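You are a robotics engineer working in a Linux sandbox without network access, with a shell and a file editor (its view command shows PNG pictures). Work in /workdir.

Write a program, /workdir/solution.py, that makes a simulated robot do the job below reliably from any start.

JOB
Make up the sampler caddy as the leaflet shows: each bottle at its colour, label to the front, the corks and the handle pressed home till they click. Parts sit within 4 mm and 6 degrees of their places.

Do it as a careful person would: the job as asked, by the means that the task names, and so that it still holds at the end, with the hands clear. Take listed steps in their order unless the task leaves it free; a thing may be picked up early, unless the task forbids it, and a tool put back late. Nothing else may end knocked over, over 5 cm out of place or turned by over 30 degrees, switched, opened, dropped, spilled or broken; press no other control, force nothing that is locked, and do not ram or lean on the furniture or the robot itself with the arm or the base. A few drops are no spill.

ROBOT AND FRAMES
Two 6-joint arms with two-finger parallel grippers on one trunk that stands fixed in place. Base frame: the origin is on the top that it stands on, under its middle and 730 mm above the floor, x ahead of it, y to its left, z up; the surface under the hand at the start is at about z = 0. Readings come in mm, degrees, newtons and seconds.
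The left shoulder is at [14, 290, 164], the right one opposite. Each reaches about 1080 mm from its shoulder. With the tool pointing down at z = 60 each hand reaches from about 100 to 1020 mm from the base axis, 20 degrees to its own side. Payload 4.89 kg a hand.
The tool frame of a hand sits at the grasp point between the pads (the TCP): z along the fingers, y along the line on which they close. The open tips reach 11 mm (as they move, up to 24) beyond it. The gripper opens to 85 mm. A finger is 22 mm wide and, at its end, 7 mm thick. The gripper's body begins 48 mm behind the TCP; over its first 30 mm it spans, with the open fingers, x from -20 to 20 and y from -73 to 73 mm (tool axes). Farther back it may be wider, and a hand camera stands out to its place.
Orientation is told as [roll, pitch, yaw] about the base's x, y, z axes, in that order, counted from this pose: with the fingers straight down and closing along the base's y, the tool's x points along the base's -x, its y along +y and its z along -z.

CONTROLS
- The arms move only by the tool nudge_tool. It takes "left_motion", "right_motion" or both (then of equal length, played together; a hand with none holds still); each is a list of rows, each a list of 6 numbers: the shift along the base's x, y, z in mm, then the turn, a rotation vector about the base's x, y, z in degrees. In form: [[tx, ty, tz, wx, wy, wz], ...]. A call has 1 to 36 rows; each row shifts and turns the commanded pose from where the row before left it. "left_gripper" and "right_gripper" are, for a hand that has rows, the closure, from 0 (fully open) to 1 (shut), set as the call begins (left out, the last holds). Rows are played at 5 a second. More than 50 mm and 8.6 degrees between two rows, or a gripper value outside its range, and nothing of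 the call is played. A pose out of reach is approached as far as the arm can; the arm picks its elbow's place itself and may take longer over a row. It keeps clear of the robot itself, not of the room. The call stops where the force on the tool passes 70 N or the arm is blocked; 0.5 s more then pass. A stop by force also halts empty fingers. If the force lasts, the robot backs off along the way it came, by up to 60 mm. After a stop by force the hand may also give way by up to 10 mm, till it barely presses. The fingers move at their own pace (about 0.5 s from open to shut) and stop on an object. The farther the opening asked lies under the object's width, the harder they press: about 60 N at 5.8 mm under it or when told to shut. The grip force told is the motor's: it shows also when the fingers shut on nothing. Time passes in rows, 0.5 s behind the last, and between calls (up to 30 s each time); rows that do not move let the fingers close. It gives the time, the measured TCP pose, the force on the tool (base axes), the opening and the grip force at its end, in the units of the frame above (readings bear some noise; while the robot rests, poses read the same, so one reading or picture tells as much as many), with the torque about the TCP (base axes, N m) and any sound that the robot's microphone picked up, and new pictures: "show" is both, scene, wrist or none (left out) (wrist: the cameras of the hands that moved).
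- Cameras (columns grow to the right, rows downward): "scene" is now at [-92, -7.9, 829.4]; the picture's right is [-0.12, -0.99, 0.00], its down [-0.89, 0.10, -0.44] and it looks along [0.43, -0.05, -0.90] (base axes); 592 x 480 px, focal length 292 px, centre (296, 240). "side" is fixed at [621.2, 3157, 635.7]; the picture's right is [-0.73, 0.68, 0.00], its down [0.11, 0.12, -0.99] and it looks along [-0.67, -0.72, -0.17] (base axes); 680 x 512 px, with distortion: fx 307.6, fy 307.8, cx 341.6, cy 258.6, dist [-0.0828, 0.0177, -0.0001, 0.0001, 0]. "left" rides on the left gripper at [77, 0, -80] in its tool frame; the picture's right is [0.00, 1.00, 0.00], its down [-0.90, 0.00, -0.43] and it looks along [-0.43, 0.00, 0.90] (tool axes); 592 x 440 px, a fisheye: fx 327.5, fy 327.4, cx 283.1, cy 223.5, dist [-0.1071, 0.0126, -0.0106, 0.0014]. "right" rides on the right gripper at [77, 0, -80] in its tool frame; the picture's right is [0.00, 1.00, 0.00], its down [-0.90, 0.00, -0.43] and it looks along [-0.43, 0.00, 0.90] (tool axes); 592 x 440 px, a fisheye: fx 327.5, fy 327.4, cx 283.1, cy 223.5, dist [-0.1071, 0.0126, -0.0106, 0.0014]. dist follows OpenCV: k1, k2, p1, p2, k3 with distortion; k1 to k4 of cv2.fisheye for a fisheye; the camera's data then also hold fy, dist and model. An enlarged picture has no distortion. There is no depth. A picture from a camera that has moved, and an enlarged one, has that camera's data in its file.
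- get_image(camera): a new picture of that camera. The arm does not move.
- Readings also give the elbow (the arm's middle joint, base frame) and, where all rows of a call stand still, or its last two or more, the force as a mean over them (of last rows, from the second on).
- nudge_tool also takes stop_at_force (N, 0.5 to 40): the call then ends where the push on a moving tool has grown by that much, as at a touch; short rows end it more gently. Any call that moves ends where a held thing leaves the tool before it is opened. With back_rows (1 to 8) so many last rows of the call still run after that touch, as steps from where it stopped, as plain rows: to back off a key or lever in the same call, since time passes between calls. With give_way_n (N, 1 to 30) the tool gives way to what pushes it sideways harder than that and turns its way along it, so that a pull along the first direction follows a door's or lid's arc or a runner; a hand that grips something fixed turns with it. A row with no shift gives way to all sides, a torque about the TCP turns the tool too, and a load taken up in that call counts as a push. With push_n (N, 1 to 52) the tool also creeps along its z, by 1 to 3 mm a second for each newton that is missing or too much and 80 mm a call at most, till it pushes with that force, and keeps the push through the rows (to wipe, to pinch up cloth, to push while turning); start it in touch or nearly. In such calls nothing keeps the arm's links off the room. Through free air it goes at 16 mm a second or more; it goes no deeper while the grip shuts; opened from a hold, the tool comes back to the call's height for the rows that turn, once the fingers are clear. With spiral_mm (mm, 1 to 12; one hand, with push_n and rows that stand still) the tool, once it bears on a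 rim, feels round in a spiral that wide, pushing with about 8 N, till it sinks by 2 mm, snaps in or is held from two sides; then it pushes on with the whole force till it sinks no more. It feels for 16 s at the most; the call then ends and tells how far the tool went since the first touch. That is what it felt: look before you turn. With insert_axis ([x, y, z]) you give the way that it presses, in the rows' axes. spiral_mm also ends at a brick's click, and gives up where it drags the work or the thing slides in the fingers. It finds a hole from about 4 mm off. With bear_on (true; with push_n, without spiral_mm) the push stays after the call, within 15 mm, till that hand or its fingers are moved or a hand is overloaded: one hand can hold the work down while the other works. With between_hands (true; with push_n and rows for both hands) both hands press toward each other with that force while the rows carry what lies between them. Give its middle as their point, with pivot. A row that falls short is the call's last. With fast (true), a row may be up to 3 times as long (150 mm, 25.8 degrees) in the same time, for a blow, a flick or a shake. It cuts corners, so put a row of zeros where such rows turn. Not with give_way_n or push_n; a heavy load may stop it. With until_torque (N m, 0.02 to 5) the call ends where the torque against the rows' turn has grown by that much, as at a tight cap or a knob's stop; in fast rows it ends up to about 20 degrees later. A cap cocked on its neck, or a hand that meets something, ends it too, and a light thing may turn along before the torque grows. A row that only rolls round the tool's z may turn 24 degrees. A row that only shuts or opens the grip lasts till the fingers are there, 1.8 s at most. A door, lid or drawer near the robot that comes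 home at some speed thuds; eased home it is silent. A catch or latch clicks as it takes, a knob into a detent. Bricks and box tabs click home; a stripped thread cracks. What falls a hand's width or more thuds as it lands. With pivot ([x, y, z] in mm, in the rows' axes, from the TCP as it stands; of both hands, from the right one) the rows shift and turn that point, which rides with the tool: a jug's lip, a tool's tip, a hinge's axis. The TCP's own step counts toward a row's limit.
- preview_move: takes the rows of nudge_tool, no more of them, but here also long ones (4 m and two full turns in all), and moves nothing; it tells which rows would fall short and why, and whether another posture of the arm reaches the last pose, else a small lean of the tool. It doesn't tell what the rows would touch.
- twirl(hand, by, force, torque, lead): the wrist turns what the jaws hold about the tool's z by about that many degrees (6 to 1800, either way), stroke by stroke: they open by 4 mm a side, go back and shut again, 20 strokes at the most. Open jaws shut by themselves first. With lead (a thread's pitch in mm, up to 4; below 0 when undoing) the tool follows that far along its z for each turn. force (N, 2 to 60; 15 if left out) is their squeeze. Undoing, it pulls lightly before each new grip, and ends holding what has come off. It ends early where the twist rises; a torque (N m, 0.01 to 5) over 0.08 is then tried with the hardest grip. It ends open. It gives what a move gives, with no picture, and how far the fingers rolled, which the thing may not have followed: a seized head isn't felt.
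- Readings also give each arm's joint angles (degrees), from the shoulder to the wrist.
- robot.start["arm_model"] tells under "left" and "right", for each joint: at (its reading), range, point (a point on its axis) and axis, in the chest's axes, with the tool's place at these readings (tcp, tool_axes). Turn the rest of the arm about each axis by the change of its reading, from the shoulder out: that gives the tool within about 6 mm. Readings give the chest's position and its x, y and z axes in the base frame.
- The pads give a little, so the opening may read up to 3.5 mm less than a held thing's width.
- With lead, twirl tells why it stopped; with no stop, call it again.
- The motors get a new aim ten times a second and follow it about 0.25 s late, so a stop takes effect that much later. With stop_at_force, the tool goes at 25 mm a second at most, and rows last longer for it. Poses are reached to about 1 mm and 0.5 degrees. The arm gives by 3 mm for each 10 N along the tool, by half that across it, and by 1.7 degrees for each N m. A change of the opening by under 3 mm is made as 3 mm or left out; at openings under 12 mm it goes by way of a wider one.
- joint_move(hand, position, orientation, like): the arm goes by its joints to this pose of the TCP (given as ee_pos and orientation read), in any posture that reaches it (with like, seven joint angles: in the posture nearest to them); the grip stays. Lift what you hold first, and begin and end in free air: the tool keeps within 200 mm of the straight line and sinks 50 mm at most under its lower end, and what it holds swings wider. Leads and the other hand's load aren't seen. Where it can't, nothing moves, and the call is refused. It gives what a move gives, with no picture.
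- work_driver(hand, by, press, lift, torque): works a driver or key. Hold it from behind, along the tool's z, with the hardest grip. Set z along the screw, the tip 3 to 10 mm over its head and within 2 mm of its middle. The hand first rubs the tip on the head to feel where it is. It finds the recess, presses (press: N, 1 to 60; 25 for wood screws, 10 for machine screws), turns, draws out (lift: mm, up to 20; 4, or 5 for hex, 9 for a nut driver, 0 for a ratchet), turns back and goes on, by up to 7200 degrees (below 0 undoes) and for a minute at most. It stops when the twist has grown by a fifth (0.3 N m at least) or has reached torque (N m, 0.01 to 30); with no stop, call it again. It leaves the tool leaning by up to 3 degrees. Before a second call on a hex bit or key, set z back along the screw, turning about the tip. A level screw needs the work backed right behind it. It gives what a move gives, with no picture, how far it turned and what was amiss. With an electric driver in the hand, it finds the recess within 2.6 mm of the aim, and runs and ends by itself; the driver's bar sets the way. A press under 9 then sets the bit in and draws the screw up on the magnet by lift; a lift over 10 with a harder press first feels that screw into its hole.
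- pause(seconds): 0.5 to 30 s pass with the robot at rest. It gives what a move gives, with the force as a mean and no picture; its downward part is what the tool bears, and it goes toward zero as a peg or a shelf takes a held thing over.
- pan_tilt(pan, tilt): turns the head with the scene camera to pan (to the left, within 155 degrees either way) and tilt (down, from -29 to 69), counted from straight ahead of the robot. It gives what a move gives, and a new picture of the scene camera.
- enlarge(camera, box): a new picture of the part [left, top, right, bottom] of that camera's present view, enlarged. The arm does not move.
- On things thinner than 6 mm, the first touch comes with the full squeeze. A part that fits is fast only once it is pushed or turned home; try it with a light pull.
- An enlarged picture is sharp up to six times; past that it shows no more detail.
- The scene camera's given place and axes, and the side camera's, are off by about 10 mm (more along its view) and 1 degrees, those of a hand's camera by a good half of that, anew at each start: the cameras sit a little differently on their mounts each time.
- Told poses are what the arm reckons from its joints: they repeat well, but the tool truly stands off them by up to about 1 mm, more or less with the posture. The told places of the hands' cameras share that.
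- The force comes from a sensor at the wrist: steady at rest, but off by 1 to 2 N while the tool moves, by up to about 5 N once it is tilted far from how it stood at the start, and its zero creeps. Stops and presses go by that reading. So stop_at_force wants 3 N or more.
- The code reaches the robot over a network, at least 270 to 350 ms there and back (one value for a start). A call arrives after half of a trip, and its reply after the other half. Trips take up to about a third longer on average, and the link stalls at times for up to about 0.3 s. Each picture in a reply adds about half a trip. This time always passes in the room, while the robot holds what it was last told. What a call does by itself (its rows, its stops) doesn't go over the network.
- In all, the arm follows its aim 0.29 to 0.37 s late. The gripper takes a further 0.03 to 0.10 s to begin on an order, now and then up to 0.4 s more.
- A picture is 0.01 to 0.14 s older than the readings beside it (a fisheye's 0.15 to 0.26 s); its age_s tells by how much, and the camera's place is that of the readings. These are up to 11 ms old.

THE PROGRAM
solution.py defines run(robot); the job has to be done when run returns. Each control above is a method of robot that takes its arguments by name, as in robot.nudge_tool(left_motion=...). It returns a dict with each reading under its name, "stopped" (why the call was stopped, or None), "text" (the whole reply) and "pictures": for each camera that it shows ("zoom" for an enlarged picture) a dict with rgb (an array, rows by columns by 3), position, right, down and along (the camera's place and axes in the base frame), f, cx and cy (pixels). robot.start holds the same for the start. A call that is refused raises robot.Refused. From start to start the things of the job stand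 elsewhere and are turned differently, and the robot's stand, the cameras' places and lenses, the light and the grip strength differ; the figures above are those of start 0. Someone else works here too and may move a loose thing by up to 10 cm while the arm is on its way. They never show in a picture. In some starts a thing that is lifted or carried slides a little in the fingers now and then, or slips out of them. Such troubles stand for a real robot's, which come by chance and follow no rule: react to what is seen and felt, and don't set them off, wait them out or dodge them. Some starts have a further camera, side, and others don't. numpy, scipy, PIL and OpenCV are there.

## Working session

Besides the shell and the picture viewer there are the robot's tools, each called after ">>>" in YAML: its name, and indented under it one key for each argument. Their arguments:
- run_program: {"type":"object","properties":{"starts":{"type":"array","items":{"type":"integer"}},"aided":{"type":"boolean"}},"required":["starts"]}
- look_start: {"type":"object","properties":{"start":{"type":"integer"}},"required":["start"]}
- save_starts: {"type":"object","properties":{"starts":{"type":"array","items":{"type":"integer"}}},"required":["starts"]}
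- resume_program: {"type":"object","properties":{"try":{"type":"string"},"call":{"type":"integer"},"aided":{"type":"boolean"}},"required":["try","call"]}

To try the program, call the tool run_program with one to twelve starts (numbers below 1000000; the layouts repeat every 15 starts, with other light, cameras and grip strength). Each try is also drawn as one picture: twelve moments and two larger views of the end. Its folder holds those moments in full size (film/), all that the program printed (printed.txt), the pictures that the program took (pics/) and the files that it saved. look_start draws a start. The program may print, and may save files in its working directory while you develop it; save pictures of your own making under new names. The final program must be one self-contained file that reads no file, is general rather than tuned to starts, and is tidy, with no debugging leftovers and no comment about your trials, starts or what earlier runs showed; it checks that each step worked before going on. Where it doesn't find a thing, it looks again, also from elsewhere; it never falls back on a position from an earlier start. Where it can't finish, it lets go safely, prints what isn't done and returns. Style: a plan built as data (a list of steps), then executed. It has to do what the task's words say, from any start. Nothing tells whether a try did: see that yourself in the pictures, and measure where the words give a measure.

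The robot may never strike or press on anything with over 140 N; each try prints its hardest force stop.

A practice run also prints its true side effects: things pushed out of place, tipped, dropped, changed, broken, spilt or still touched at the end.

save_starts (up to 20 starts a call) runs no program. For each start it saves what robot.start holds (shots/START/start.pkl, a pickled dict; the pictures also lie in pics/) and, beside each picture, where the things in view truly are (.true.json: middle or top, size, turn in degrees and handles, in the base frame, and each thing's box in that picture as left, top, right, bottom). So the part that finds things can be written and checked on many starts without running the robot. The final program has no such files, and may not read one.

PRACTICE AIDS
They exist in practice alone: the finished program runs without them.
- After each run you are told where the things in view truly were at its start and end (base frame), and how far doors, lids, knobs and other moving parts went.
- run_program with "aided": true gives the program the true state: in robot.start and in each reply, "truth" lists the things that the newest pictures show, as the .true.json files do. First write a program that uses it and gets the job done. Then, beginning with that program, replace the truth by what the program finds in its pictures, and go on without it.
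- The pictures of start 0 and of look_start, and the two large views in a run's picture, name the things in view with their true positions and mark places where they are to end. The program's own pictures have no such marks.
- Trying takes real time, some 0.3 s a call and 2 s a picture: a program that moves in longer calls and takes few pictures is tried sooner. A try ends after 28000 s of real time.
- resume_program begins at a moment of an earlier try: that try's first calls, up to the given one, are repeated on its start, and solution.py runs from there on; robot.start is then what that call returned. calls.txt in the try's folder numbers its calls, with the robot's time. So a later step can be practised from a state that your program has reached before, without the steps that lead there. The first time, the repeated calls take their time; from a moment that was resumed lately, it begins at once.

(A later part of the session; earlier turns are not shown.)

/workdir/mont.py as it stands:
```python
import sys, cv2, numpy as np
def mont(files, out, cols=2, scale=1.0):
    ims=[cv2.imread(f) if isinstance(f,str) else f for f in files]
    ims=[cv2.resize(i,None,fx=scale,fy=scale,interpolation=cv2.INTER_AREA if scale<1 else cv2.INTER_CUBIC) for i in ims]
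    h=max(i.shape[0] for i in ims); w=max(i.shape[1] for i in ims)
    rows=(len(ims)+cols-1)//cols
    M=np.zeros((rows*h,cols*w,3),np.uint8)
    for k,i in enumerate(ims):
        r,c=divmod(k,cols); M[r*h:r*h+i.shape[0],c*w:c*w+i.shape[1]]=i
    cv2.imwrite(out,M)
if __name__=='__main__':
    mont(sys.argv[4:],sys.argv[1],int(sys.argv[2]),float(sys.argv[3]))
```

```bash
cd /workdir && for s in 135 137; do echo == $s; grep -n 'FUMBLE\|^fit the\|^choose\|inspect\|set down' runs/024_start$s/full.txt | sed 's/  */ /g' | cut -c1-170 | tail -32; done
```

```text
== 135
135: [427] v43 inspect divider q=0.43 [ 352.39 -345.52 19.49] vs truth [106.63 3.74 -3.26] yaw -89.7 tilt 0
145: [464] v46 inspect divider q=0.81 [ 184.67 -334.18 3.39] vs truth [1.68 0.23 0.92] yaw 81.7 tilt 90
186:fit the divider at -47 mm: the divider is out of reach
203: [570] v54 inspect divider q=0.36 [ 348.2 -404.78 21.25] vs truth [103.93 -54.95 -2.68] yaw 89.9 tilt 0
215: [604] v57 inspect divider q=0.85 [ 124.36 -335.14 3.1 ] vs truth [-0.65 0.65 0.66] yaw 84.9 tilt 90
256:fit the divider at -47 mm: the divider is out of reach
274: [710] v65 inspect divider q=0.31 [ 279.06 -299.15 34.72] vs truth [31.35 -4.06 -0.77] yaw -89.9 tilt 0
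279: [742] v68 inspect divider q=0.63 [ 183.84 -333.81 3.43] vs truth [0.85 0.47 0.21] yaw -78.4 tilt 90
281: [762] v71 inspect divider q=0.45 [ 208.83 -409.24 23.01] vs truth [-2.82 34.41 -7.93] yaw 38.6 tilt 0
283: [786] v74 inspect divider q=0.47 [ 346.5 -424.44 24.22] vs truth [108.3 43.87 2.93] yaw -89.9 tilt 0
288: [847] v84 inspect divider q=0.24 [592.42 455.99 76.78] vs truth [318.2 778.93 46.37] yaw 0.1 tilt 0
297: [898] v87 inspect divider q=0.68 [ 184.78 -334.24 3.06] vs truth [1.79 0.1 0.58] yaw -81.2 tilt 90
338:fit the divider at -47 mm: the divider is out of reach
355: [1003] v95 inspect divider q=0.50 [ 331.01 -331.37 9.04] vs truth [ 85.95 19.43 -16.93] yaw 11.1 tilt 0
360: [1033] v98 inspect divider q=0.43 [ 211.16 -356. 27.58] vs truth [ -6.15 -33.76 -5.6 ] yaw -51.5 tilt 0
369: [1053] v101 inspect divider q=0.76 [ 124.26 -335.16 2.54] vs truth [-0.75 0.61 0.1 ] yaw 82.7 tilt 90
410:fit the divider at -47 mm: the divider is out of reach
427: [1159] v109 inspect divider q=0.36 [ 273.04 -360.43 44.03] vs truth [27.19 -7.46 8.32] yaw -87.6 tilt 0
432: [1190] v112 inspect divider q=0.85 [ 124.38 -335.07 3.76] vs truth [-0.63 0.57 0.55] yaw 85.2 tilt 90
473:fit the divider at -47 mm: the divider is out of reach
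490: [1289] v120 inspect divider q=0.39 [ 351.4 -343.27 20.53] vs truth [105.85 6.99 -4.18] yaw -89.8 tilt 0
499: [1326] v123 inspect divider q=0.72 [ 184.54 -334.23 3.21] vs truth [1.56 0.16 0.74] yaw 85.6 tilt 90
540:fit the divider at -47 mm: the divider is out of reach
557: [1429] v131 inspect divider q=0.41 [ 347.33 -463.76 33.54] vs truth [110.46 4.58 11.99] yaw 89.3 tilt 0
562: [1461] v134 inspect divider q=0.50 [ 182.64 -334.11 3.88] vs truth [-0.34 0.15 0.16] yaw 85.8 tilt 90
564: [1478] v137 inspect divider q=0.27 [ 254.11 -325.18 16.05] vs truth [ 6.54 -30.11 -19.69] yaw 72.8 tilt 0
566: [1501] v140 inspect divider q=0.39 [ 212.04 -354.89 18.07] vs truth [ -5.66 -33.29 -13.05] yaw -60.3 tilt 0
571: [1562] v150 inspect divider q=0.49 [ 280.12 -327.67 37.22] vs truth [ 32.74 -32.26 4.85] yaw -89.7 tilt 0
576: [1608] v153 inspect divider q=0.27 [411.22 493.59 21.58] vs truth [193.7 814.17 -11.18] yaw -2.6 tilt 0
578: [1631] v156 inspect divider q=0.33 [407.35 485.7 18.8 ] vs truth [189.76 806. -13.68] yaw 0.1 tilt 0
580: [1651] v159 inspect divider q=0.48 [451.67 497.63 21. ] vs truth [234.39 820.92 -12.07] yaw 0.1 tilt 0
621:fit the divider at -47 mm: the divider is out of reach
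== 137
257: [1551] v156 inspect divider q=0.42 [ 216.85 -434.46 22.45] vs truth [ -3.12 33.38 -14.59] yaw 89.5 tilt 0
262: [1611] v166 inspect divider q=0.39 [ 274.33 -358.93 46.2 ] vs truth [ 57.34 104.24 24.05] yaw -89.6 tilt 0
267: [1661] v169 inspect divider q=0.28 [454.63 501.12 14.94] vs truth [186.46 625.93 -6.09] yaw 26.0 tilt 0
268: [1682] v172 inspect divider q=0.01 [513.01 481.66 19.9 ] vs truth [249.9 608.22 -16.9 ] yaw 25.5 tilt 0
270: [1703] v175 inspect divider q=0.25 [427.04 501.8 17.25] vs truth [161.37 625.68 -8.71] yaw 25.3 tilt 0
294:choose divider 46.5 right 58.0 lean 30 55 [131. -10.23 24. ]
298:fit the divider at 0 mm: the divider was missed by the fingers
320: [1832] v184 inspect divider q=0.41 [ 278.35 -341.99 50.67] vs truth [ 44.73 106.21 39.04] yaw -89.9 tilt 0
326: [1868] v187 inspect divider q=0.79 [ 171.67 -321.36 5.48] vs truth [0.95 0.59 2.07] yaw -31.0 tilt 90
328:choose divider 16.07 left 48.0 lean 36 55 [160. 40. 0.]
331:fit the divider at 0 mm: the divider has to be set down and taken afresh
336: set down divider [200. 80. 0.] [np.float64(1.8), np.float64(1.8), np.float64(1.8)]
346: [1982] v197 inspect divider q=0.28 [235.24 235.39 21.24] vs truth [ 58.52 203.72 38.2 ] yaw -55.2 tilt 90
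351: [2022] v200 inspect divider q=0.84 [199.87 78.85 2.54] vs truth [0.55 2.63 0.07] yaw 15.9 tilt 90
352:choose divider 14.94 left 48.0 lean 44 45 [160. 40. 0.]
355:fit the divider at 0 mm: the divider has to be set down and taken afresh
356: set down divider [200. 80. 0.] [np.float64(0.4), np.float64(0.4), np.float64(0.4)]
369: [2126] v210 inspect divider q=0.83 [204.41 74.9 4.53] vs truth [-0.42 0.65 0.81] yaw -1.2 tilt 81
370:choose divider 14.55 left 48.0 lean 37 45 [160. 40. 0.]
373:fit the divider at 0 mm: the divider has to be set down and taken afresh
374: set down divider [200. 80. 0.] [np.float64(0.5), np.float64(0.5), np.float64(0.5)]
387: [2231] v220 inspect divider q=0.84 [202.57 75.64 4.16] vs truth [ 0.06 0.69 -0.02] yaw -3.1 tilt 82
388:choose divider 14.57 left 48.0 lean 38 45 [160. 40. 0.]
391:fit the divider at 0 mm: the divider has to be set down and taken afresh
392: set down divider [200. 80. 0.] [np.float64(0.4), np.float64(0.4), np.float64(0.4)]
403: [2337] v230 inspect divider q=0.37 [245.9 84.19 20.9 ] vs truth [53.26 -4.15 18.74] yaw -89.5 tilt 83
408: [2370] v233 inspect divider q=0.96 [195.76 77.48 4.94] vs truth [-0.94 0.83 1.79] yaw 5.9 tilt 83
409:choose divider 14.68 left 48.0 lean 37 45 [160. 40. 0.]
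412:fit the divider at 0 mm: the divider has to be set down and taken afresh
413: set down divider [200. 80. 0.] [np.float64(0.4), np.float64(0.4), np.float64(0.4)]
419:fit the divider at 0 mm: something is in the way where the divider was to be set down
420: set down divider [194.91 78.02 4.92] []
```

```bash
cd /workdir && sed -n '146,186p' runs/024_start135/full.txt | sed 's/  */ /g' | cut -c1-260 | awk 'NR%4==1'; echo; sed -n '326,362p' runs/024_start137/full.txt | grep -v '   spot\|fits' | sed 's/  */ /g' | cut -c1-200
```

```text
 PREVIEW left hand would fall short: row 3, 4, 5, 6, 7, 8, 9, 10, 11, 12, 13, 14, 15, 16, 17, 18, 19, 20, 21, 22, 23, 24, 25, 26, 27 (row 3: the arm would meet the other arm; short by 2.0 mm and 8.0 degrees; another posture of the arm reaches the last pose)
 PREVIEW left hand would fall short: row 3, 4, 5, 6, 7, 8, 9, 10, 11, 12, 13, 14, 15, 16, 17, 18 (row 3: the arm would meet the other arm; short by 4.0 mm and 25.0 degrees; another posture of the arm reaches the last pose)
 PREVIEW left hand would fall short: row 3, 4, 5, 6, 7, 8, 9, 10, 11, 12, 13, 14, 15, 16, 17, 18, 19, 20, 21, 22, 23, 24 (row 3: the arm would meet the other arm; short by 6.0 mm and 16.0 degrees; another posture of the arm reaches the last pose)
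 PREVIEW left hand would fall short: row 3, 4, 5, 6, 7, 8, 9, 10, 11, 12, 13, 14, 15, 16, 17, 18 (row 3: the arm would meet the other arm; short by 4.0 mm and 25.0 degrees; another posture of the arm reaches the last pose)
 PREVIEW right hand would fall short: row 12, 13, 14, 15, 16, 17, 18 (row 12: the arm would meet the robot's body; short by 32.0 mm and 0.0 degrees; another posture of the arm reaches the last pose)
 PREVIEW right hand would fall short: row 12, 13 (row 12: the arm would meet the robot's body; short by 32.0 mm and 0.0 degrees; another posture of the arm reaches the last pose)
 PREVIEW right hand would fall short: row 13, 14, 15, 16, 17, 18, 19 (row 13: the arm would meet the robot's body; short by 13.0 mm and 0.0 degrees; another posture of the arm reaches the last pose)
 PREVIEW right hand would fall short: row 11, 12, 13, 14, 15, 16, 17, 18, 19, 20, 21, 22 (row 11: the arm would meet the robot's body; short by 8.0 mm and 0.0 degrees; another posture of the arm reaches the last pose)
 PREVIEW right hand would fall short: row 12, 13, 14, 15, 16, 17, 18, 19, 20 (row 12: the arm would meet the robot's body; short by 22.0 mm and 0.0 degrees; another posture of the arm reaches the last pose)
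 PREVIEW right hand would fall short: row 10, 11, 12, 13 (row 10: the arm would meet the robot's body; short by 43.0 mm and 0.0 degrees; another posture of the arm reaches the last pose)
fit the divider at -47 mm: the divider is out of reach

 [1868] v187 inspect divider q=0.79 [ 171.67 -321.36 5.48] vs truth [0.95 0.59 2.07] yaw -31.0 tilt 90
 PREVIEW left hand would fall short: row 9, 10, 11, 12, 13, 14, 15, 16 (row 9: the arm would meet the robot's body; short by 33.0 mm and 0.0 degrees; another posture of the arm reaches the last pose)
choose divider 16.07 left 48.0 lean 36 55 [160. 40. 0.]
 [1890] v188 rest divider q=0.90 [ 168.55 -317.33 5.1 ] moved [-5.11 -0.11 -0.02 0. 0. 0.07] vs truth [-2.2 4.6 1.7] yaw -31.3 tilt 90
 grasp error [ 1. -0.62 0.85 -0.16 -0.09 -0.28] 47.6 62.8 [-0.8 -0.7 0. ]
fit the divider at 0 mm: the divider has to be set down and taken afresh
 PREVIEW left hand would fall short: row 31, 32, 33, 34, 35, 36 (row 31: the arm would meet the robot's body; short by 68.0 mm and 0.0 degrees; no clear posture reaches the last pose from here; it doe
 PREVIEW left hand would fall short: row 25, 26, 27, 28, 29, 30, 31, 32, 33, 34, 35, 36 (row 25: the arm would meet the robot's body; short by 11.0 mm and 5.0 degrees; no clear posture reaches the las
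 PREVIEW left hand would fall short: row 20, 21, 22, 23, 24, 25, 26, 27, 28, 29, 30, 31, 32, 33, 34, 35, 36 (row 20: the arm would meet the robot's body; short by 4.0 mm and 2.0 degrees; no clear post
 PREVIEW left hand would fall short: row 31, 32, 33, 34, 35, 36 (row 31: the arm would meet the robot's body; short by 61.0 mm and 0.0 degrees; no clear posture reaches the last pose from here; it doe
 set down divider [200. 80. 0.] [np.float64(1.8), np.float64(1.8), np.float64(1.8)]
 [1914] v189 held divider q=1.00 [198.75 77.97 31.02] moved [-3.17 -0.36 4.28 0.06 0.82 0.73] vs truth [-1.31 1.31 -0.99] yaw -0.4 tilt 1 SLIDE [ 0.74 -3.09 -3.9 ]
 down at [-0.55 0.54 -0.44 0.07 -0.02 0.13] [-0.6 -0.6 0.2]
 NEW PLACE caddy divider [185.0, 51.0, 3.0] -120.0 tilt 90
 [1982] v197 inspect divider q=0.28 [235.24 235.39 21.24] vs truth [ 58.52 203.72 38.2 ] yaw -55.2 tilt 90
 [2022] v200 inspect divider q=0.84 [199.87 78.85 2.54] vs truth [0.55 2.63 0.07] yaw 15.9 tilt 90
choose divider 14.94 left 48.0 lean 44 45 [160. 40. 0.]
 [2048] v201 rest divider q=0.67 [199.99 77.7 2.55] moved [ 1. 0.41 0.01 0. 0. -0.25] vs truth [0.57 1.55 0.08] yaw 15.6 tilt 90
 grasp error [-0.68 0.38 -0.22 0.1 0.15 -0.11] 47.6 62.6 [ 0.1 -1.7 3.2]
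fit the divider at 0 mm: the divider has to be set down and taken afresh
 set down divider [200. 80. 0.] [np.float64(0.4), np.float64(0.4), np.float64(0.4)]
 [2071] v202 held divider q=0.90 [205.34 84.05 36.56] moved [-1.55 -0.53 -1.53 -0.27 9.18 0.27] vs truth [ 0.18 2.85 -0.82] yaw 0.2 tilt 1
 [2075] left at [221.9 89.4 55.2] off [ -3.6 0.43 -18.14 0.59 1.29 -0.18] f [ 0. -0.4 -1.1] w 47.6 stopped in row 12 (left hand): the arm was blocked (hand on something outside); the commanded pose is
 down at [ 4.65 -0.95 9.84 -0.59 -1.29 0.18] [ 0. -0.4 -1.1]
 [2076] left at [222.3 89.4 55.3] off [-0.4 0. -0.1 0. 0. 0. ] f [ 0. -0.2 -1.4] w 58.0 {'the left wrist leant on something, up to 8 N': ''}
```

```bash
cd /workdir && cat m1.py g2.py dev.py | head -150; ls runs/024_start137 runs/024_start137/film | head -40
```

```text
# offline: take_stock's divider candidates in a logged run
from dev import *
from g2 import NAMES
note_fit=lambda *a:None
def job_from(run):
    L=Log(run); s=int(run.split('start')[1])%15
    class R: start=pickle.load(open(f'shots/{s}/start.pkl','rb')); Refused=KeyError
    j=Job(R); f=next(f for f in L.fits if f['name']=='caddy'); n=f['view']
    mount=Body(pose=L.log['views'][n]['mount'].copy())
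    views=[L.view(i,mount) for i in range(max(0,n-11),n)]
    w=white_of(views[-4:])
    for v in views: v.hand.white=w
    j.hands[0].calibrated=True; j.caddy=Part("caddy",f["pose"]); j.parts=[j.caddy]; j.overview=views; j.hand=j.hands[0]; j.L=L; j.mount=mount; j.white=w
    j.truth={}
    for v in views:
        for t in v.truth: j.truth[(t['name'],tuple(t['centre']))]=t
    return j
def err(j,p): return min([np.linalg.norm(p.middle()-t['centre']) for t in j.truth.values() if NAMES[t['name']]==p.name],default=999)
if __name__=='__main__':
    j=job_from(sys.argv[1]); top=TopView([v for v in j.overview if v.lens.fisheye is not None],*TABLE); print(len(top.views))
    for n,(k,c,*_) in KIT.items():
        if k not in (CADDY,DIVIDER): j.parts+=j.spot(top,n,c)
    for score,pose in top.candidates('divider',30):
        part=Part('divider',pose); e0=err(j,part); spin=5
        search(top.views, part, [3, 3, 0, 0, 0, spin], j.known(), 1.0)
        refine(top.views, [part], [(part, part.pose, [2, 2, 0.3, 0.05, 0.05, spin])], j.known(), (1.2, 0.7))
        print('%.3f'%score,part.middle(),'%.0f %.0f'%(e0,err(j,part)),'%.2f %.2f'%(support(top.views, part, j.known(), (0, 1), 1.0),weakest_side(top.views,part,j.known())))
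# offline: plan the picks for all layouts with the new strain
from dev import *
import json, builtins
NAMES = {'sampler caddy': 'caddy', 'caddy divider': 'divider', 'neck yoke': 'yoke', 'wood topped cork': 'cork', 'caddy handle': 'handle',
         'lemon sampler bottle': 'lemon bottle', 'melon sampler bottle': 'melon bottle', 'pistachio sampler bottle': 'pistachio bottle', 'aniseed sampler bottle': 'aniseed bottle'}
def job_of(s):
    class R: start=pickle.load(open(f'shots/{s}/start.pkl','rb')); Refused=KeyError
    j=Job(R)
    for f in glob.glob(f'shots/{s}/**/*.true.json',recursive=True):
        d=json.load(open(f)); d=d['things'] if isinstance(d,dict) else d
        for t in d:
            if t['name'] in NAMES:
                n=NAMES[t['name']]; k=KIT[n][0]; p=upright(t['centre'][0],t['centre'][1],k.laid_out,t['yaw'])
                if not any(q.name==n and np.linalg.norm(q.pose[:3,3]-p[:3,3])<20 for q in j.parts): j.parts.append(Part(n,p))
    if len(j.parts)<12: return None
    j.caddy=[p for p in j.parts if p.name=='caddy'][0]
    places = np.array([part.pose[:2, 3] for part in j.parts]); across = np.linalg.svd(places - places.mean(0))[2][1]
    for h in j.hands: h.room = upright(*places.mean(0), 0, wrap(heading(across), 180)); h.reaches=lambda p:True
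    j.use=lambda h:setattr(j,'hand',h); j.hand=j.hands[0]; j.mind_shoulders(); return j
if __name__=='__main__':
  for s in range(15):
    j=job_of(s)
    if j is None: continue
    out=[]; P=builtins.print; builtins.print=lambda *a:out.append('%s %.1f%s'%(a[1][:3],a[2],'R'*(a[3]=='right')))
    lim=j.hands[0].swing_limit
    B=dict(zip(CELLS,['lemon bottle','melon bottle','pistachio bottle','aniseed bottle']))
    for st in PLAN:
        if st[0]!='fit': continue
        n=B[st[2]] if st[1]=='bottle' else st[1]; c=[p for p in j.parts if p.name==n and p.seat is None]
        if not c: continue
        part=c[0]; slot=upright(st[2],0,st[3])
        try:
            _,_,_,goal=j.choose(part,[j.caddy.pose@slot@upright(0,0,0,sp) for sp in part.kind.symmetry]); part.pose=goal; part.seat=slot; j.mind_shoulders()
        except Fault: out.append(n+' FAIL')
    builtins.print=P; print(s,len(j.parts),j.hand.room[:2,3].round(),'%.0f lim %.0f'%(heading(j.hand.room[:,0]),lim),' '.join(out))
import pickle, glob, sys, os
from mont import mont
for _f in sorted(glob.glob('/workdir/src/*.py')):
    exec(compile(open(_f).read(),_f,'exec'))
np.set_printoptions(precision=2,suppress=True,linewidth=170)
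note_error=note_fit=lambda *a:''
class FakeHand:
    def __init__(s,pose,opening=85,mount=None): s.pose,s.opening,s.mount=pose,opening,mount or Body()
def logview(l,mount=None):
    return View(l['pic'],FakeHand(frame(l['p'],l['R']),l.get('w',85),mount))
def draw(view,bodies,others=(),scale=1,tol=0.5,gr=False):
    im=cv2.cvtColor(view.rgb,cv2.COLOR_RGB2BGR); im=cv2.resize(im,None,fx=scale,fy=scale,interpolation=cv2.INTER_CUBIC)
    for e in edges_of([view],bodies,others,3):
        near=np.abs(e.offsets)<np.maximum(tol*e.scale,1.0)[:,None]; ok=(e.strength*near).max(1)>0
        for p,n,o in zip(e.pixels,e.normals,ok):
            t=np.array([-n[1],n[0]])*2; q=lambda x:tuple(int(v) for v in np.rint(((x+.5)*scale-.5)*16))
            cv2.line(im,q(p-t),q(p+t),(0,255,0) if o else (0,0,255),1,cv2.LINE_AA,4)
    return im
def measure(views,build,dims,bodies,freedom,free_dims,others=(),spreads=(2,1.5,1,.7,.5,.3,.2,.15,.15),sig=3.):
    """fit dims of a shape together with poses"""
    memo=[]; orig=Shape.pieces; state={'k':0}
    def pieces(self,length):
        if state['k']>=len(memo): memo.append(orig(self,length))
        state['k']+=1; return memo[state['k']-1]
    def make(d):
        state['k']=0; Shape.pieces=pieces
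        try: return build(**d)
        finally: Shape.pieces=orig
    d0=dict(dims); dims=dict(dims)
    prior=np.r_[np.concatenate([1/np.square(s) for _,_,s in freedom]),np.full(len(free_dims),1/sig**2)]
    for spread in spreads:
        sh=make(dims)
        for b in bodies: b.shape=sh
        alts=[make({**dims,k:dims[k]+.05}) for k in free_dims]
        found=edges_of(views,bodies,others,3*spread+1); slopes=[]
        for e in found:
            parts=[e.jacobian(b) for b,_,_ in freedom]; pl=e.view.place(e.body); eye=inverse(pl)[:3,3]
            ex=[((a.outline(eye)[e.index]-e.points)*20*(e.slope@pl[:3,:3])).sum(1)[:,None] for a in alts]
            slopes.append(np.hstack([np.zeros((e.count,6)) if p is None else p for p in parts]+ex))
        away=np.r_[np.concatenate([b.away_from(x) for b,x,_ in freedom]),[dims[k]-d0[k] for k in free_dims]]
        step=np.zeros(len(prior))
        for _ in range(8):
            N=np.diag(prior); pull=-prior*away
            for e,s in zip(found,slopes):
                o,w=e.match(s@step,spread); w=w/(.36+(.15*e.scale)**2); N+=s.T@(s*w[:,None]); pull+=s.T@(w*o)
            step=np.linalg.solve(N,pull)
        for k,(b,_,_) in enumerate(freedom): b.step(step[6*k:6*k+6])
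        for k,s in zip(free_dims,step[6*len(freedom):]): dims[k]+=s
    sd=np.sqrt(np.diag(np.linalg.inv(N)))[6*len(freedom):]
    print('  '.join(f'{k}={dims[k]:.2f}({s:.2f})' for k,s in zip(free_dims,sd)))
    for b in bodies: b.shape=make(dims)
    return dims
def kind_of(name):
    return dict(caddy=CADDY, divider=DIVIDER, yoke=YOKE, cork=CORK, handle=HANDLE, bottle=BOTTLE)[name.split()[-1]]
class Log:
    def __init__(s,run):
        s.dir=glob.glob(f'/workdir/runs/{run:03d}_*')[0] if isinstance(run,int) else f'/workdir/runs/{run}'; s.log=pickle.load(open(s.dir+'/log.pkl','rb')); s.fits=s.log['fits']; s.n=len(s.log['views'])
    def view(s,i,mount=None):
        l=s.log['views'][i]; pic={**l['pic'],'rgb':cv2.imdecode(l['pic']['rgb'],1)}
        v=View(pic,FakeHand(l['tool'],l['w'],mount or Body(pose=l['mount'].copy()))); v.truth=l['truth']; v.index=i; return v
    def fit(s,k):
        f=s.fits[k]; v=s.view(f['view']); v.slack.pose=f['slack'].copy()
        def mk(n,p,h):
            q=Part(n,p.copy()); q.blank=False
            if h: q.sunk=0; q.hand=v.hand; q.pivot=inverse(q.pose)@frame((0,0,12))
            return q
        return v,mk(f['name'],f['pose'],f['held']),[mk(*o) for o in f['others']]
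    def find(s,view,tag=None,name=None):
        return [k for k,f in enumerate(s.fits) if f['view']==view and tag in (None,f['tag']) and name in (None,f['name'])]
    def show(s,views,out='tmp/a.png',cols=3,scale=1,plain=False):
        ims=[]
        for i in views:
            ks=s.find(i); v=s.view(i); im=cv2.cvtColor(v.rgb,cv2.COLOR_RGB2BGR)
            if ks and not plain:
                fs=[s.fit(k) for k in ks]; v=fs[-1][0]; bodies=list({p.name:p for _,p,_ in fs}.values())
                im=draw(v,bodies,[o for o in fs[-1][2] if not any(o.name==b.name and np.allclose(o.pose,b.pose,atol=12) for b in bodies)])
            cv2.putText(im,str(i),(5,22),0,.8,(255,255,255),2); ims.append(im)
        mont(ims,out,cols,scale)
runs/024_start137:
calls.txt
film
film.png
full.txt
log.pkl
pics
printed.txt
solution.py

runs/024_start137/film:
00_0s.png
01_51s.png
02_114s.png
03_210s.png
04_348s.png
05_556s.png
06_866s.png
07_1077s.png
08_1344s.png
09_1661s.png
10_2053s.png
11_2447s.png
```

```bash
cd /workdir && sed -n '146,186p' runs/024_start135/full.txt | sed 's/  */ /g; s/row [0-9, ]*(/(/; s/hand would fall short//' | cut -c1-90 | uniq -c | head -42; grep -n 'FUMBLE' runs/024_start135/full.txt; awk '$0~/^ *[0-9]+/' runs/024_start135/calls.txt | sed -n '1,3p' | cut -c1-200
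```

```text
      2  PREVIEW left : (row 3: the arm would meet the other arm; short by 2.0 mm and 8.0 degrees;
      1  PREVIEW left : (row 3: the arm would meet the other arm; short by 2.0 mm and 6.0 degrees;
      2  PREVIEW left : (row 3: the arm would meet the other arm; short by 4.0 mm and 25.0 degrees
      2  PREVIEW left : (row 3: the arm would meet the other arm; short by 12.0 mm and 24.0 degree
      1  PREVIEW left : (row 3: the arm would meet the other arm; short by 2.0 mm and 6.0 degrees;
      2  PREVIEW left : (row 3: the arm would meet the other arm; short by 6.0 mm and 16.0 degrees
      2  PREVIEW left : (row 4: the arm would meet the other arm; short by 7.0 mm and 40.0 degrees
      1  PREVIEW left : (row 3: the arm would meet the other arm; short by 4.0 mm and 25.0 degrees
      1  PREVIEW left : (row 3: the arm would meet the other arm; short by 12.0 mm and 24.0 degree
      1  PREVIEW left : (row 3: the arm would meet the other arm; short by 2.0 mm and 8.0 degrees;
      1  PREVIEW left : (row 3: the arm would meet the other arm; short by 2.0 mm and 6.0 degrees;
      2  PREVIEW right : (row 12: the arm would meet the robot's body; short by 32.0 mm and 0.0 de
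      1  PREVIEW left : (row 6: the arm would meet the other arm; short by 4.0 mm and 0.0 degrees;
      1  PREVIEW left : (row 6: the arm would meet the other arm; short by 30.0 mm and 3.0 degrees
      2  PREVIEW right : (row 12: the arm would meet the robot's body; short by 32.0 mm and 0.0 de
      2  PREVIEW left : (row 11: the arm would meet the robot's body; short by 17.0 mm and 0.0 deg
      2  PREVIEW right : (row 13: the arm would meet the robot's body; short by 13.0 mm and 0.0 de
      1  PREVIEW right : (row 13: the arm would meet the robot's body; short by 22.0 mm and 0.0 de
      1  PREVIEW right : (row 13: the arm would meet the robot's body; short by 60.0 mm and 0.0 de
      2  PREVIEW right : (row 11: the arm would meet the robot's body; short by 8.0 mm and 0.0 deg
      1  PREVIEW right : (row 13: the arm would meet the robot's body; short by 52.0 mm and 0.0 de
      1  PREVIEW right : (row 13: the arm would meet the robot's body; short by 13.0 mm and 0.0 de
      1  PREVIEW right : (row 12: the arm would meet the robot's body; short by 22.0 mm and 0.0 de
      1  PREVIEW right : (row 13: the arm would meet the robot's body; short by 60.0 mm and 0.0 de
      1  PREVIEW right : (row 11: the arm would meet the robot's body; short by 31.0 mm and 0.0 de
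      1  PREVIEW right : (row 11: the arm would meet the robot's body; short by 8.0 mm and 0.0 deg
      2  PREVIEW right : (row 10: the arm would meet the robot's body; short by 43.0 mm and 0.0 de
      1  PREVIEW right : (row 9: the arm would meet the robot's body; short by 19.0 mm and 0.0 deg
      1  PREVIEW right : (row 9: the arm would meet the robot's body; short by 15.0 mm and 0.0 deg
      1 fit the divider at -47 mm: the divider is out of reach
26:FUMBLE divider 13 [ 275.4 -265.3  240.9]
1 0.2 s preview_move
2 6.1 s nudge_tool
3 6.4 s preview_move
```

```bash
cd /workdir && for f in runs/0{16,17,18,19,20,22,23,24}_*/full.txt; do [ -f $f ] || continue; n=$(grep -c 'set down divider' $f); [ $n -gt 0 ] || continue; echo "== $f"; grep -A14 'set down divider' $f | grep 'set down divider\|NEW PLACE caddy divider\|down at\|held divider' | sed 's/  */ /g; s/np.float64//g; s/moved \[[^]]*\]//' | cut -c1-130 | head -12; done 2>/dev/null | head -120
```

```text
== runs/017_start48/full.txt
 set down divider [240. 40. 0.] [(0.1), (0.1), (0.1)]
 NEW PLACE caddy divider [240.0, 42.0, 64.0] 31.0 tilt 178
 [2158] v230 held divider q=0.98 [234.9 38.92 35.42]  vs truth [-1.07 -1.44 0.09] yaw 0.1 tilt 178
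 down at [-0.12 -0.32 3.37 0.14 -0.35 0.11] [0.8 2.1 1.9]
 NEW PLACE caddy divider [216.0, 27.0, 3.0] -150.0 tilt 90
 set down divider [240. -40. 0.] [(1.7), (1.7), (1.7)]
 NEW PLACE caddy divider [241.0, -40.0, 62.0] -149.0 tilt 179
 [2302] v240 held divider q=1.00 [240.54 -39.97 32.73]  vs truth [-0.89 0.07 -0.27] yaw -0.5 tilt 179
 down at [-0.39 -0.05 2.74 -0.14 -0.3 -0.01] [0.4 1.5 3.8]
 NEW PLACE caddy divider [240.0, -40.0, 29.0] -150.0 tilt 180
== runs/017_start49/full.txt
 set down divider [240. 80. 24.] [(13.3), (13.3), (13.3)]
 NEW PLACE caddy divider [215.0, 94.0, 58.0] -120.0 tilt 88
 [380] v35 held divider q=0.86 [240.87 78.59 59.26]  vs truth [ 0.69 -1.07 0.26] yaw 0.3 tilt 88
 down at [-0.23 -0.06 0.65 -0.32 -0.03 -0.1 ] [0. 0.7 1.7]
 NEW PLACE caddy divider [214.0, 95.0, 24.0] -121.0 tilt 90
 set down divider [240. 80. 0.] [(0.4), (0.4), (0.4)]
 [681] v67 held divider q=1.00 [239.13 80.67 34.13]  vs truth [-2.01 1.03 -0.87] yaw -0.1 tilt 1
 down at [-0.17 0.08 -0.11 -0.14 -0.18 -0.08] [-0.4 0.3 1. ]
 NEW PLACE caddy divider [241.0, 112.0, 3.0] -12.0 tilt 90
 set down divider [240. 80. 0.] [(3.3), (3.3), (3.3)]
 NEW PLACE caddy divider [240.0, 80.0, 65.0] -120.0 tilt 179
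 [1766] v190 held divider q=1.00 [239.6 81.15 33.55]  vs truth [-0.32 0.62 -2.46] yaw 0.4 tilt 179
== runs/017_start53/full.txt
 set down divider [240. 0. 0.] [(0.0), (0.0), (0.0)]
 [171] v17 held divider q=1.00 [239.66 -0.29 35.6 ]  vs truth [-0.5 0.88 -0.4 ] yaw -0.1 tilt 0
 down at [ 0.01 -0.57 -0. -0.15 -0.2 -0.05] [ 0.4 -0.2 0.6]
== runs/017_start56/full.txt
 set down divider [240. 80. 0.] [(3.3), (3.3), (3.3)]
 NEW PLACE caddy divider [242.0, 82.0, 61.0] -120.0 tilt 175
 [236] v22 held divider q=1.00 [243.3 84.72 30.69]  vs truth [ 0.13 0.48 -1.42] yaw 0.3 tilt 175 SLIDE [ 1.73 2.06 -3.42]
 down at [ 0.45 -0.74 -1.08 -0.17 0.15 0.35] [ 0.2 -1.9 3.8]
 NEW PLACE caddy divider [240.0, 79.0, 29.0] -120.0 tilt 179
 set down divider [240. 80. 0.] [(3.3), (3.3), (3.3)]
 [466] v41 held divider q=1.00 [240.84 80.36 34.02]  vs truth [ 0.02 -0.29 -0.98] yaw 0.6 tilt 1
 down at [-0.32 0.57 -0.75 -0.09 -0.19 0.09] [-0.8 -1.8 3.9]
 set down divider [200. 40. 0.] [(0.0), (0.0), (0.0)]
 [707] v67 held divider q=1.00 [198.92 39.55 35.89]  vs truth [-0.74 1.91 -0.11] yaw 0.1 tilt 180
 down at [-0.03 0.1 -0.22 0.24 -0.13 -0.36] [ 0.2 -0.7 0.7]
 NEW PLACE caddy divider [201.0, 39.0, 29.0] 60.0 tilt 179
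== runs/018_start77/full.txt
 set down divider [200. 80. 0.] [(0.4), (0.4), (0.4)]
 NEW PLACE caddy divider [200.0, 79.0, 65.0] 30.0 tilt 179
 [456] v44 held divider q=0.60 [200.4 80.24 35.1 ]  vs truth [ 0.71 0.66 -0.91] yaw 0.4 tilt 179
 down at [ 0.65 -0.18 -0.9 0.03 -0.35 -0.08] [-0.2 -1.2 -2.9]
 NEW PLACE caddy divider [200.0, 79.0, 29.0] 30.0 tilt 180
== runs/018_start84/full.txt
 set down divider [160. 40. 0.] [(1.7), (1.7), (1.7)]
 [1102] v131 held divider q=0.88 [161.57 50.01 46.24]  vs truth [-0.1 -0.94 4.61] yaw 0.3 tilt 88 SLIDE [0.21 4.86 5.2 ]
 down at [ 1.19 -0.13 5.43 0.15 -0.09 0.16] [-0.6 0.3 2.6]
 NEW PLACE caddy divider [160.0, 35.0, 24.0] 180.0 tilt 90
== runs/020_start72/full.txt
 set down divider [240. 120. 0.] [(1.8), (1.8), (1.8)]
 NEW PLACE caddy divider [239.0, 120.0, 62.0] 0.0 tilt 1
 [335] v34 held divider q=0.95 [239.99 119.9 33.54]  vs truth [0.95 0.34 0.54] yaw 0.2 tilt 1 SLIDE [-1.02 -0.34 -1.9 ]
 down at [-0.65 0.27 0.98 -0.01 0.02 -0.19] [-2. -1.3 2.3]
 NEW PLACE caddy divider [239.0, 120.0, 29.0] -1.0 tilt 1
== runs/024_start137/full.txt
 set down divider [200. 80. 24.] [(13.3), (13.3), (13.3)]
 NEW PLACE caddy divider [171.0, 80.0, 57.0] 90.0 tilt 90
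 [563] v56 held divider q=0.95 [200.99 79.08 58.34]  vs truth [ 0.99 -0.62 1.42] yaw -0.6 tilt 90
 down at [ 0.43 -0.34 1.44 0.26 -0.22 -0.09] [ 0.9 -2.5 1.6]
 NEW PLACE caddy divider [171.0, 80.0, 24.0] 90.0 tilt 90
 set down divider [200. 80. 0.] [(0.4), (0.4), (0.4)]
 [711] v69 held divider q=1.00 [199.56 79.83 33.16]  vs truth [-0.39 0.03 -0.84] yaw -0.3 tilt 1
 down at [-0.64 0.03 -0.55 -0.2 0.08 -0.3 ] [ 0.6 -1.9 1.8]
 set down divider [200. 80. 0.] [(1.8), (1.8), (1.8)]
 [1914] v189 held divider q=1.00 [198.75 77.97 31.02]  vs truth [-1.31 1.31 -0.99] yaw -0.4 tilt 1 SLIDE [ 0.74 -3.09 -3.9 ]
 down at [-0.55 0.54 -0.44 0.07 -0.02 0.13] [-0.6 -0.6 0.2]
 NEW PLACE caddy divider [185.0, 51.0, 3.0] -120.0 tilt 90
== runs/024_start139/full.txt
 set down divider [160. 80. 24.] [(10.5), (10.5), (10.5)]
 NEW PLACE caddy divider [174.0, 55.0, 58.0] -149.0 tilt 89
 [250] v26 held divider q=1.00 [158.51 80.38 59.11]  vs truth [-0.84 0.36 1.42] yaw -0.6 tilt 89
 down at [-0.18 0.03 0.88 0.03 -0.28 -0.13] [0.9 2.3 3.1]
 NEW PLACE caddy divider [174.0, 54.0, 24.0] -150.0 tilt 90
 set down divider [240. 80. 0.] [(0.4), (0.4), (0.4)]
 [421] v39 held divider q=1.00 [239.76 80.41 33.31]  vs truth [-0.64 1.06 0.31] yaw -0.1 tilt 180 SLIDE [ 0.1 -0.85 -2.16]
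 down at [ 0.65 -0.54 0.15 0.03 -0.27 -0.09] [0.1 1.6 2.7]
 NEW PLACE caddy divider [241.0, 79.0, 29.0] 30.0 tilt 179
 set down divider [240. 80. 0.] [(0.4), (0.4), (0.4)]
 NEW PLACE caddy divider [241.0, 80.0, 65.0] 31.0 tilt 180
 [892] v89 held divider q=1.00 [240.02 80.48 35.16]  vs truth [-0.86 0.48 -0.84] yaw -0.7 tilt 180
== runs/024_start141/full.txt
 set down divider [360. 80. 0.] [(1.7), (1.7), (1.7)]
 NEW PLACE caddy divider [360.0, 79.0, 64.0] 60.0 tilt 179
 [231] v25 held divider q=0.91 [360.91 77.8 34.79]  vs truth [ 0.59 -0.97 -0.21] yaw -0.1 tilt 179
 down at [-0.15 -0.68 0.49 0.13 0.36 -0.08] [0.2 0. 1.3]
 NEW PLACE caddy divider [338.0, 83.0, 3.0] -162.0 tilt 90
 set down divider [160. -80. 24.] [(10.0), (10.0), (10.0)]
 NEW PLACE caddy divider [160.0, -53.0, 56.0] 1.0 tilt 90
 [966] v105 held divider q=0.88 [159.73 -82.67 56.86]  vs truth [-0.35 -0.67 0.74] yaw -0.8 tilt 90 SLIDE [ 0.05 -0.41 -2.35]
 down at [-0.33 0.17 0.86 -0.24 -0.27 -0.33] [ 0.1 -0.6 -0.7]
 NEW PLACE caddy divider [160.0, -50.0, 24.0] 1.0 tilt 90
== runs/024_start143/full.txt
 set down divider [ 200. -120. 0.] [(1.7), (1.7), (1.7)]
 [510] v58 held divider q=1.00 [ 201.23 -120.87 34.09]  vs truth [ 0.49 0.02 -0.94] yaw 0.0 tilt 2
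 down at [ 0.19 0.71 -1.11 0.17 0.02 -0.32] [ 3.3 -1. 2.1]
== runs/024_start145/full.txt
 set down divider [120. 0. 0.] [(1.7), (1.7), (1.7)]
 [302] v29 held divider q=1.00 [120.03 0.54 35.03]  vs truth [ 0.1 -0.12 -0.97] yaw -0.1 tilt 2
 down at [-0.06 -0.3 1.02 -0.08 -0.14 0.24] [-3.1 -1.7 -0.1]
== runs/024_start148/full.txt
 set down divider [240. 80. 0.] [(0.4), (0.4), (0.4)]
 NEW PLACE caddy divider [281.0, -248.0, 48.0] 114.0 tilt 100
 NEW PLACE caddy divider [310.0, -322.0, 47.0] -66.0 tilt 21
 [326] v34 held divider q=1.00 [240.1 79.18 31.22]  vs truth [ 0.23 0.35 -0.78] yaw -0.2 tilt 1
 down at [ 0.57 0.27 -0.94 0.22 -0.12 0.21] [-0.2 0.2 1.6]
 set down divider [240. 80. 0.] [(0.4), (0.4), (0.4)]
 NEW PLACE caddy divider [244.0, 82.0, 64.0] 29.0 tilt 177
 [761] v78 held divider q=0.95 [243.24 81.1 33.14]  vs truth [ 0.5 -0.47 -1.89] yaw -0.5 tilt 177 SLIDE [ 3.13 1.89 -0.04]
 down at [ 0.48 -0.02 -2.15 -0.34 0.12 0.04] [ 1.2 -0.9 0.7]
 NEW PLACE caddy divider [240.0, 80.0, 29.0] 30.0 tilt 179
```

```bash
cd /workdir && for s in 139 141; do echo == $s; grep -n 'FUMBLE\|^fit the\|^choose\|inspect\|set down \|NEW PLACE' runs/024_start$s/full.txt | sed 's/  */ /g; s/np.float64//g' | cut -c1-140 | awk '/FUMBLE/{n=0; delete a} {a[n++]=$0} END{for(i=0;i<n && i<22;i++) print a[i]}'; done
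```

```text
== 139
277:FUMBLE melon bottle 16 [345.6 148.2 299.7]
278:fit the bottle at -24 mm: fumbled
279: NEW PLACE melon sampler bottle [265.0, 279.0, 49.0] -113.0 tilt 90
284: [1532] v152 inspect melon bottle q=0.21 [288.27 386.53 41.05] vs truth [ 14.27 41.04 -15.34] yaw -74.2 tilt 90
286: [1553] v155 inspect melon bottle q=0.33 [259.58 159.49 40.38] vs truth [ 5.19 -54.85 -24.82] yaw 103.8 tilt 90
288: [1574] v158 inspect melon bottle q=0.14 [258.52 155.98 32.79] vs truth [ 1.42 -55.99 -16.02] yaw 106.3 tilt 90
289:fit the bottle at -24 mm: the melon bottle cannot be found
294: [1707] v173 inspect melon bottle q=0.25 [260.96 158.87 32.69] vs truth [ 4.16 -54. -27.09] yaw 105.2 tilt 90
296: [1734] v176 inspect melon bottle q=0.25 [307.96 379.17 42.58] vs truth [26.75 34.65 -7.26] yaw -80.1 tilt 90
298: [1751] v179 inspect melon bottle q=0.25 [263.3 157.49 41.47] vs truth [ 5.21 -54.5 -11.8 ] yaw 106.7 tilt 90
299:fit the bottle at -24 mm: the melon bottle cannot be found
303: [1822] v187 inspect melon bottle q=0.83 [327.14 252.6 50.05] vs truth [-0.1 -0.29 1.21] yaw 0.1 tilt 90
304:fit the bottle at -24 mm: the melon bottle is out of reach
309: [1896] v195 inspect melon bottle q=0.66 [326.06 253.2 46.98] vs truth [-1.19 0.3 -1.49] yaw 179.7 tilt 90
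311: [1923] v198 inspect melon bottle q=0.23 [286.6 382.19 10.27] vs truth [15.2 48.97 0.96] yaw -170.1 tilt 90
313: [1949] v201 inspect melon bottle q=0.29 [293.7 377.47 39.44] vs truth [22.12 44.4 30.3 ] yaw -80.0 tilt 90
317: [2044] v211 inspect melon bottle q=0.20 [288.23 381.14 40.94] vs truth [ 11.64 37.85 -25.04] yaw -151.1 tilt 90
319: [2070] v214 inspect melon bottle q=0.17 [289.84 397.66 30.49] vs truth [ 16.97 51.69 -15.42] yaw 105.8 tilt 90
320:fit the bottle at -24 mm: the melon bottle is out of reach
323: [2142] v222 inspect melon bottle q=0.57 [326.45 252.41 47.94] vs truth [-0.79 -0.47 -0.67] yaw -0.2 tilt 90
328: [2237] v232 inspect melon bottle q=0.29 [289.6 382.88 51.95] vs truth [16.21 36.92 1.32] yaw -74.0 tilt 90
330: [2258] v235 inspect melon bottle q=0.30 [263.17 144.67 29.84] vs truth [ 5.51 -67.28 -21.87] yaw -74.0 tilt 90
== 141
194:FUMBLE divider 12 [ 262.1 -333.4 242.9]
195:fit the divider at 47 mm: fumbled
196: NEW PLACE caddy divider [492.0, -385.0, 3.0] -67.0 tilt 90
201: [1313] v142 inspect divider q=0.35 [ 295.47 -285.33 3.77] vs truth [ -34.89 -202.57 -6.76] yaw 59.1 tilt 180
206: [1350] v145 inspect divider q=0.59 [ 518.82 -372.82 6.43] vs truth [-0.05 1.45 5.31] yaw 24.8 tilt 90
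208: [1370] v148 inspect divider q=0.39 [ 244.67 -373.21 20.23] vs truth [-240.3 -16.27 19.21] yaw -0.8 tilt 90
210: [1390] v151 inspect divider q=0.34 [ 271.25 -424.73 26.22] vs truth [-227.84 -11.62 22.66] yaw 77.3 tilt 90
216: [1454] v161 inspect divider q=0.16 [185.26 498.01 17.73] vs truth [-73.23 558.08 -14.92] yaw -29.3 tilt 0
221: [1502] v164 inspect divider q=0.65 [ 518.85 -373.48 3.18] vs truth [0.14 0.22 0.03] yaw 42.0 tilt 90
224: [1524] v167 inspect divider q=0.17 [147.24 487.18 18.74] vs truth [-111.27 547.09 -13.68] yaw -29.3 tilt 0
227: [1546] v170 inspect divider q=0.29 [167.33 497.24 13.61] vs truth [-141.15 537.95 -12.7 ] yaw -29.3 tilt 0
230:choose divider 38.66 right 58.0 lean 25 65 [160. -80. 24.]
231:fit the divider at 47 mm: the divider has something in the way
236: [1638] v178 inspect divider q=0.19 [ 408.37 -271.79 20.71] vs truth [-90.59 141.26 20.11] yaw 2.2 tilt 90
241: [1671] v181 inspect divider q=0.59 [ 519.23 -374.14 1.94] vs truth [ 0.49 -0.38 -0.93] yaw -26.4 tilt 90
243: [1692] v184 inspect divider q=0.43 [ 321.17 -399.6 17.39] vs truth [-166.35 -37.74 31.29] yaw 80.9 tilt 90
245: [1710] v187 inspect divider q=0.29 [ 272.92 -423.03 13.89] vs truth [-212.13 -65.21 18.24] yaw -5.7 tilt 90
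253: [1804] v197 inspect divider q=0.25 [393.71 552.44 19.03] vs truth [ 78.65 602.13 -18.01] yaw -29.3 tilt 0
255: [1814] v200 inspect divider q=0.14 [327.57 533.65 20.33] vs truth [ 69.03 595.62 -14.2 ] yaw -29.3 tilt 0
258:choose divider 43.16 right 58.0 lean 26 65 [160. -80. 24.]
259:fit the divider at 47 mm: the divider has something in the way
264: [1903] v208 inspect divider q=0.36 [ 289.22 -388.67 28.9 ] vs truth [-206.6 -3.56 54.65] yaw 81.4 tilt 90
```

```bash
cd /workdir && for s in 148; do echo == $s; grep -n 'FUMBLE\|^fit the\|^choose\|inspect\|set down \|NEW PLACE\|leant\|blocked' runs/024_start$s/full.txt | sed 's/  */ /g; s/np.float64//g' | cut -c1-170 | awk '/FUMBLE/{n=0; delete a} {a[n++]=$0} END{for(i=0;i<n && i<50;i++) print a[i]}'; done
```

```text
== 148
208:FUMBLE lemon bottle 10 [322.3 287.5 297.8]
209:fit the bottle at -71 mm: fumbled
210: NEW PLACE lemon sampler bottle [410.0, 242.0, 24.0] -134.0 tilt 95
211: NEW PLACE pistachio sampler bottle [329.0, 223.0, 76.0] -81.0 tilt 0
215: [1405] v151 inspect lemon bottle q=0.26 [555.04 510.92 57.37] vs truth [171.06 212.47 7.06] yaw -47.2 tilt 95
216: [1426] v154 inspect lemon bottle q=0.18 [553.45 468.21 48.12] vs truth [ 79.42 233.44 3.99] yaw 130.8 tilt 95
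217: [1443] v157 inspect lemon bottle q=0.26 [572.01 457.29 1.8 ] vs truth [125.13 188.64 27.66] yaw 5.4 tilt 95
218:fit the bottle at -71 mm: the lemon bottle cannot be found
220: [1495] v165 inspect lemon bottle q=0.22 [439.58 421.38 9.6 ] vs truth [ 26.11 180.22 53. ] yaw -122.0 tilt 95
223: [1524] v168 inspect lemon bottle q=0.27 [547.78 430.78 67.45] vs truth [ 95.19 237.67 24.69] yaw -7.5 tilt 95
225: [1541] v171 inspect lemon bottle q=0.31 [436.26 360.98 33.97] vs truth [ 28.84 186.38 12.58] yaw -47.9 tilt 95
229: [1628] v181 inspect lemon bottle q=0.24 [563.51 455.65 46.86] vs truth [ 90. 233.82 12.11] yaw 38.9 tilt 95
231: [1649] v184 inspect lemon bottle q=0.23 [446.04 503.51 15.72] vs truth [ 31.28 194.36 -3.33] yaw 177.1 tilt 95
233: [1668] v187 inspect lemon bottle q=0.33 [437.98 375.33 35.18] vs truth [ 27.93 199.53 -2.03] yaw 24.0 tilt 95
234:fit the bottle at -71 mm: the lemon bottle cannot be found
237: [1779] v202 inspect lemon bottle q=0.23 [444.07 310.76 9.15] vs truth [33.27 67.17 52.63] yaw -139.2 tilt 95
241: [1831] v205 inspect lemon bottle q=0.15 [391.62 342.7 24.94] vs truth [-11.47 134.36 59.04] yaw -67.2 tilt 95
243: [1851] v208 inspect lemon bottle q=0.24 [456.13 531.01 17.63] vs truth [ 31.96 223.02 -5.19] yaw -49.6 tilt 95
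245: [1872] v211 inspect lemon bottle q=0.19 [434.93 232.62 61.32] vs truth [-23.77 37.26 34.27] yaw 5.8 tilt 95
246:fit the bottle at -71 mm: the lemon bottle cannot be found
249: [1936] v219 inspect lemon bottle q=0.30 [443.17 477.3 20.78] vs truth [ 29.48 167.92 -4.62] yaw 131.0 tilt 95
253: [2029] v229 inspect lemon bottle q=0.28 [555.17 511.06 57.34] vs truth [171.16 212.6 6.99] yaw 133.3 tilt 95
254: [2046] v232 inspect lemon bottle q=0.24 [577.7 489.54 1.79] vs truth [133.65 208.25 20.83] yaw -86.9 tilt 95
256: [2068] v235 inspect lemon bottle q=0.33 [440.57 475.88 25.96] vs truth [ 30.68 166.88 -6.24] yaw 135.4 tilt 95
257:fit the bottle at -71 mm: the lemon bottle cannot be found
262: [2133] v243 inspect lemon bottle q=0.30 [436.78 375.88 30.83] vs truth [ 28.32 200.55 -3.55] yaw 11.5 tilt 95
264: [2151] v246 inspect lemon bottle q=0.35 [437.23 485.61 6.14] vs truth [ 78.38 249.61 25.78] yaw 43.9 tilt 95
266: [2170] v249 inspect lemon bottle q=0.19 [441.66 370.31 30.26] vs truth [ 28.17 195.35 13.27] yaw 92.4 tilt 95
270: [2258] v259 inspect lemon bottle q=0.15 [509.29 323.43 17.6 ] vs truth [32.25 75.18 -1.53] yaw -126.5 tilt 95
272: [2280] v262 inspect lemon bottle q=0.31 [440.45 487.09 38.57] vs truth [ 27.3 177.91 8.82] yaw 131.3 tilt 95
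274: [2301] v265 inspect lemon bottle q=0.31 [452.78 528.91 19.83] vs truth [ 30.7 220.5 -4.64] yaw 123.7 tilt 95
275:fit the bottle at -71 mm: the lemon bottle cannot be found
278: [2365] v273 inspect lemon bottle q=0.30 [442.99 477.73 20.79] vs truth [ 27.95 168.46 -0.81] yaw -28.9 tilt 95
283: [2426] v283 inspect lemon bottle q=0.34 [427.83 365.13 88.86] vs truth [ 22.66 183.96 36. ] yaw -119.4 tilt 95
288: [2471] v286 inspect lemon bottle q=0.24 [441.85 488.02 58.01] vs truth [ 24.62 179.7 23.74] yaw -158.5 tilt 95
290: [2490] v289 inspect lemon bottle q=0.26 [441. 367.44 75.15] vs truth [ 31.97 189.9 31.13] yaw -163.4 tilt 95
292: [2512] v292 inspect lemon bottle q=0.23 [445.02 480.34 20.27] vs truth [ 27.7 171.25 -2.74] yaw -32.7 tilt 95
293:fit the bottle at -71 mm: the lemon bottle cannot be found
297: [2577] v300 inspect lemon bottle q=0.28 [445.01 485.4 8.44] vs truth [ 32.86 188.12 23.11] yaw 42.5 tilt 95
299: [2599] v303 inspect lemon bottle q=0.25 [441.97 370.14 22.3 ] vs truth [ 30.18 195.61 -1.36] yaw -46.1 tilt 95
302: [2662] v313 inspect lemon bottle q=0.30 [487.31 473.58 8.61] vs truth [ 77.19 230.88 52.11] yaw -71.0 tilt 95
306: [2706] v316 inspect lemon bottle q=0.27 [578.64 465.98 8.43] vs truth [123.82 194.23 25.2 ] yaw -101.2 tilt 95
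307: [2726] v319 inspect lemon bottle q=0.24 [489.28 445.31 69.69] vs truth [141.76 202.09 20.17] yaw 53.7 tilt 95
308: [2743] v322 inspect lemon bottle q=0.22 [548.35 441.77 51.41] vs truth [ 75.54 214.09 7.25] yaw -76.4 tilt 95
309:fit the bottle at -71 mm: the lemon bottle cannot be found
313: [2806] v330 inspect lemon bottle q=0.33 [444.3 471.72 68.95] vs truth [ 31.65 167.55 18.77] yaw -114.2 tilt 95
315: [2827] v333 inspect lemon bottle q=0.22 [441.6 376.51 10.05] vs truth [ 29.81 194.82 16.33] yaw -115.7 tilt 95
320: [2914] v343 inspect lemon bottle q=0.28 [444.78 484.62 56.97] vs truth [ 26.62 175.91 26.65] yaw -105.1 tilt 95
322: [2935] v346 inspect lemon bottle q=0.30 [442.62 477.5 19.21] vs truth [ 29.57 168.07 -5.1 ] yaw -50.2 tilt 95
324: [2952] v349 inspect lemon bottle q=0.33 [440.19 475.99 18.55] vs truth [ 32.13 166.67 -0.93] yaw -44.9 tilt 95
```

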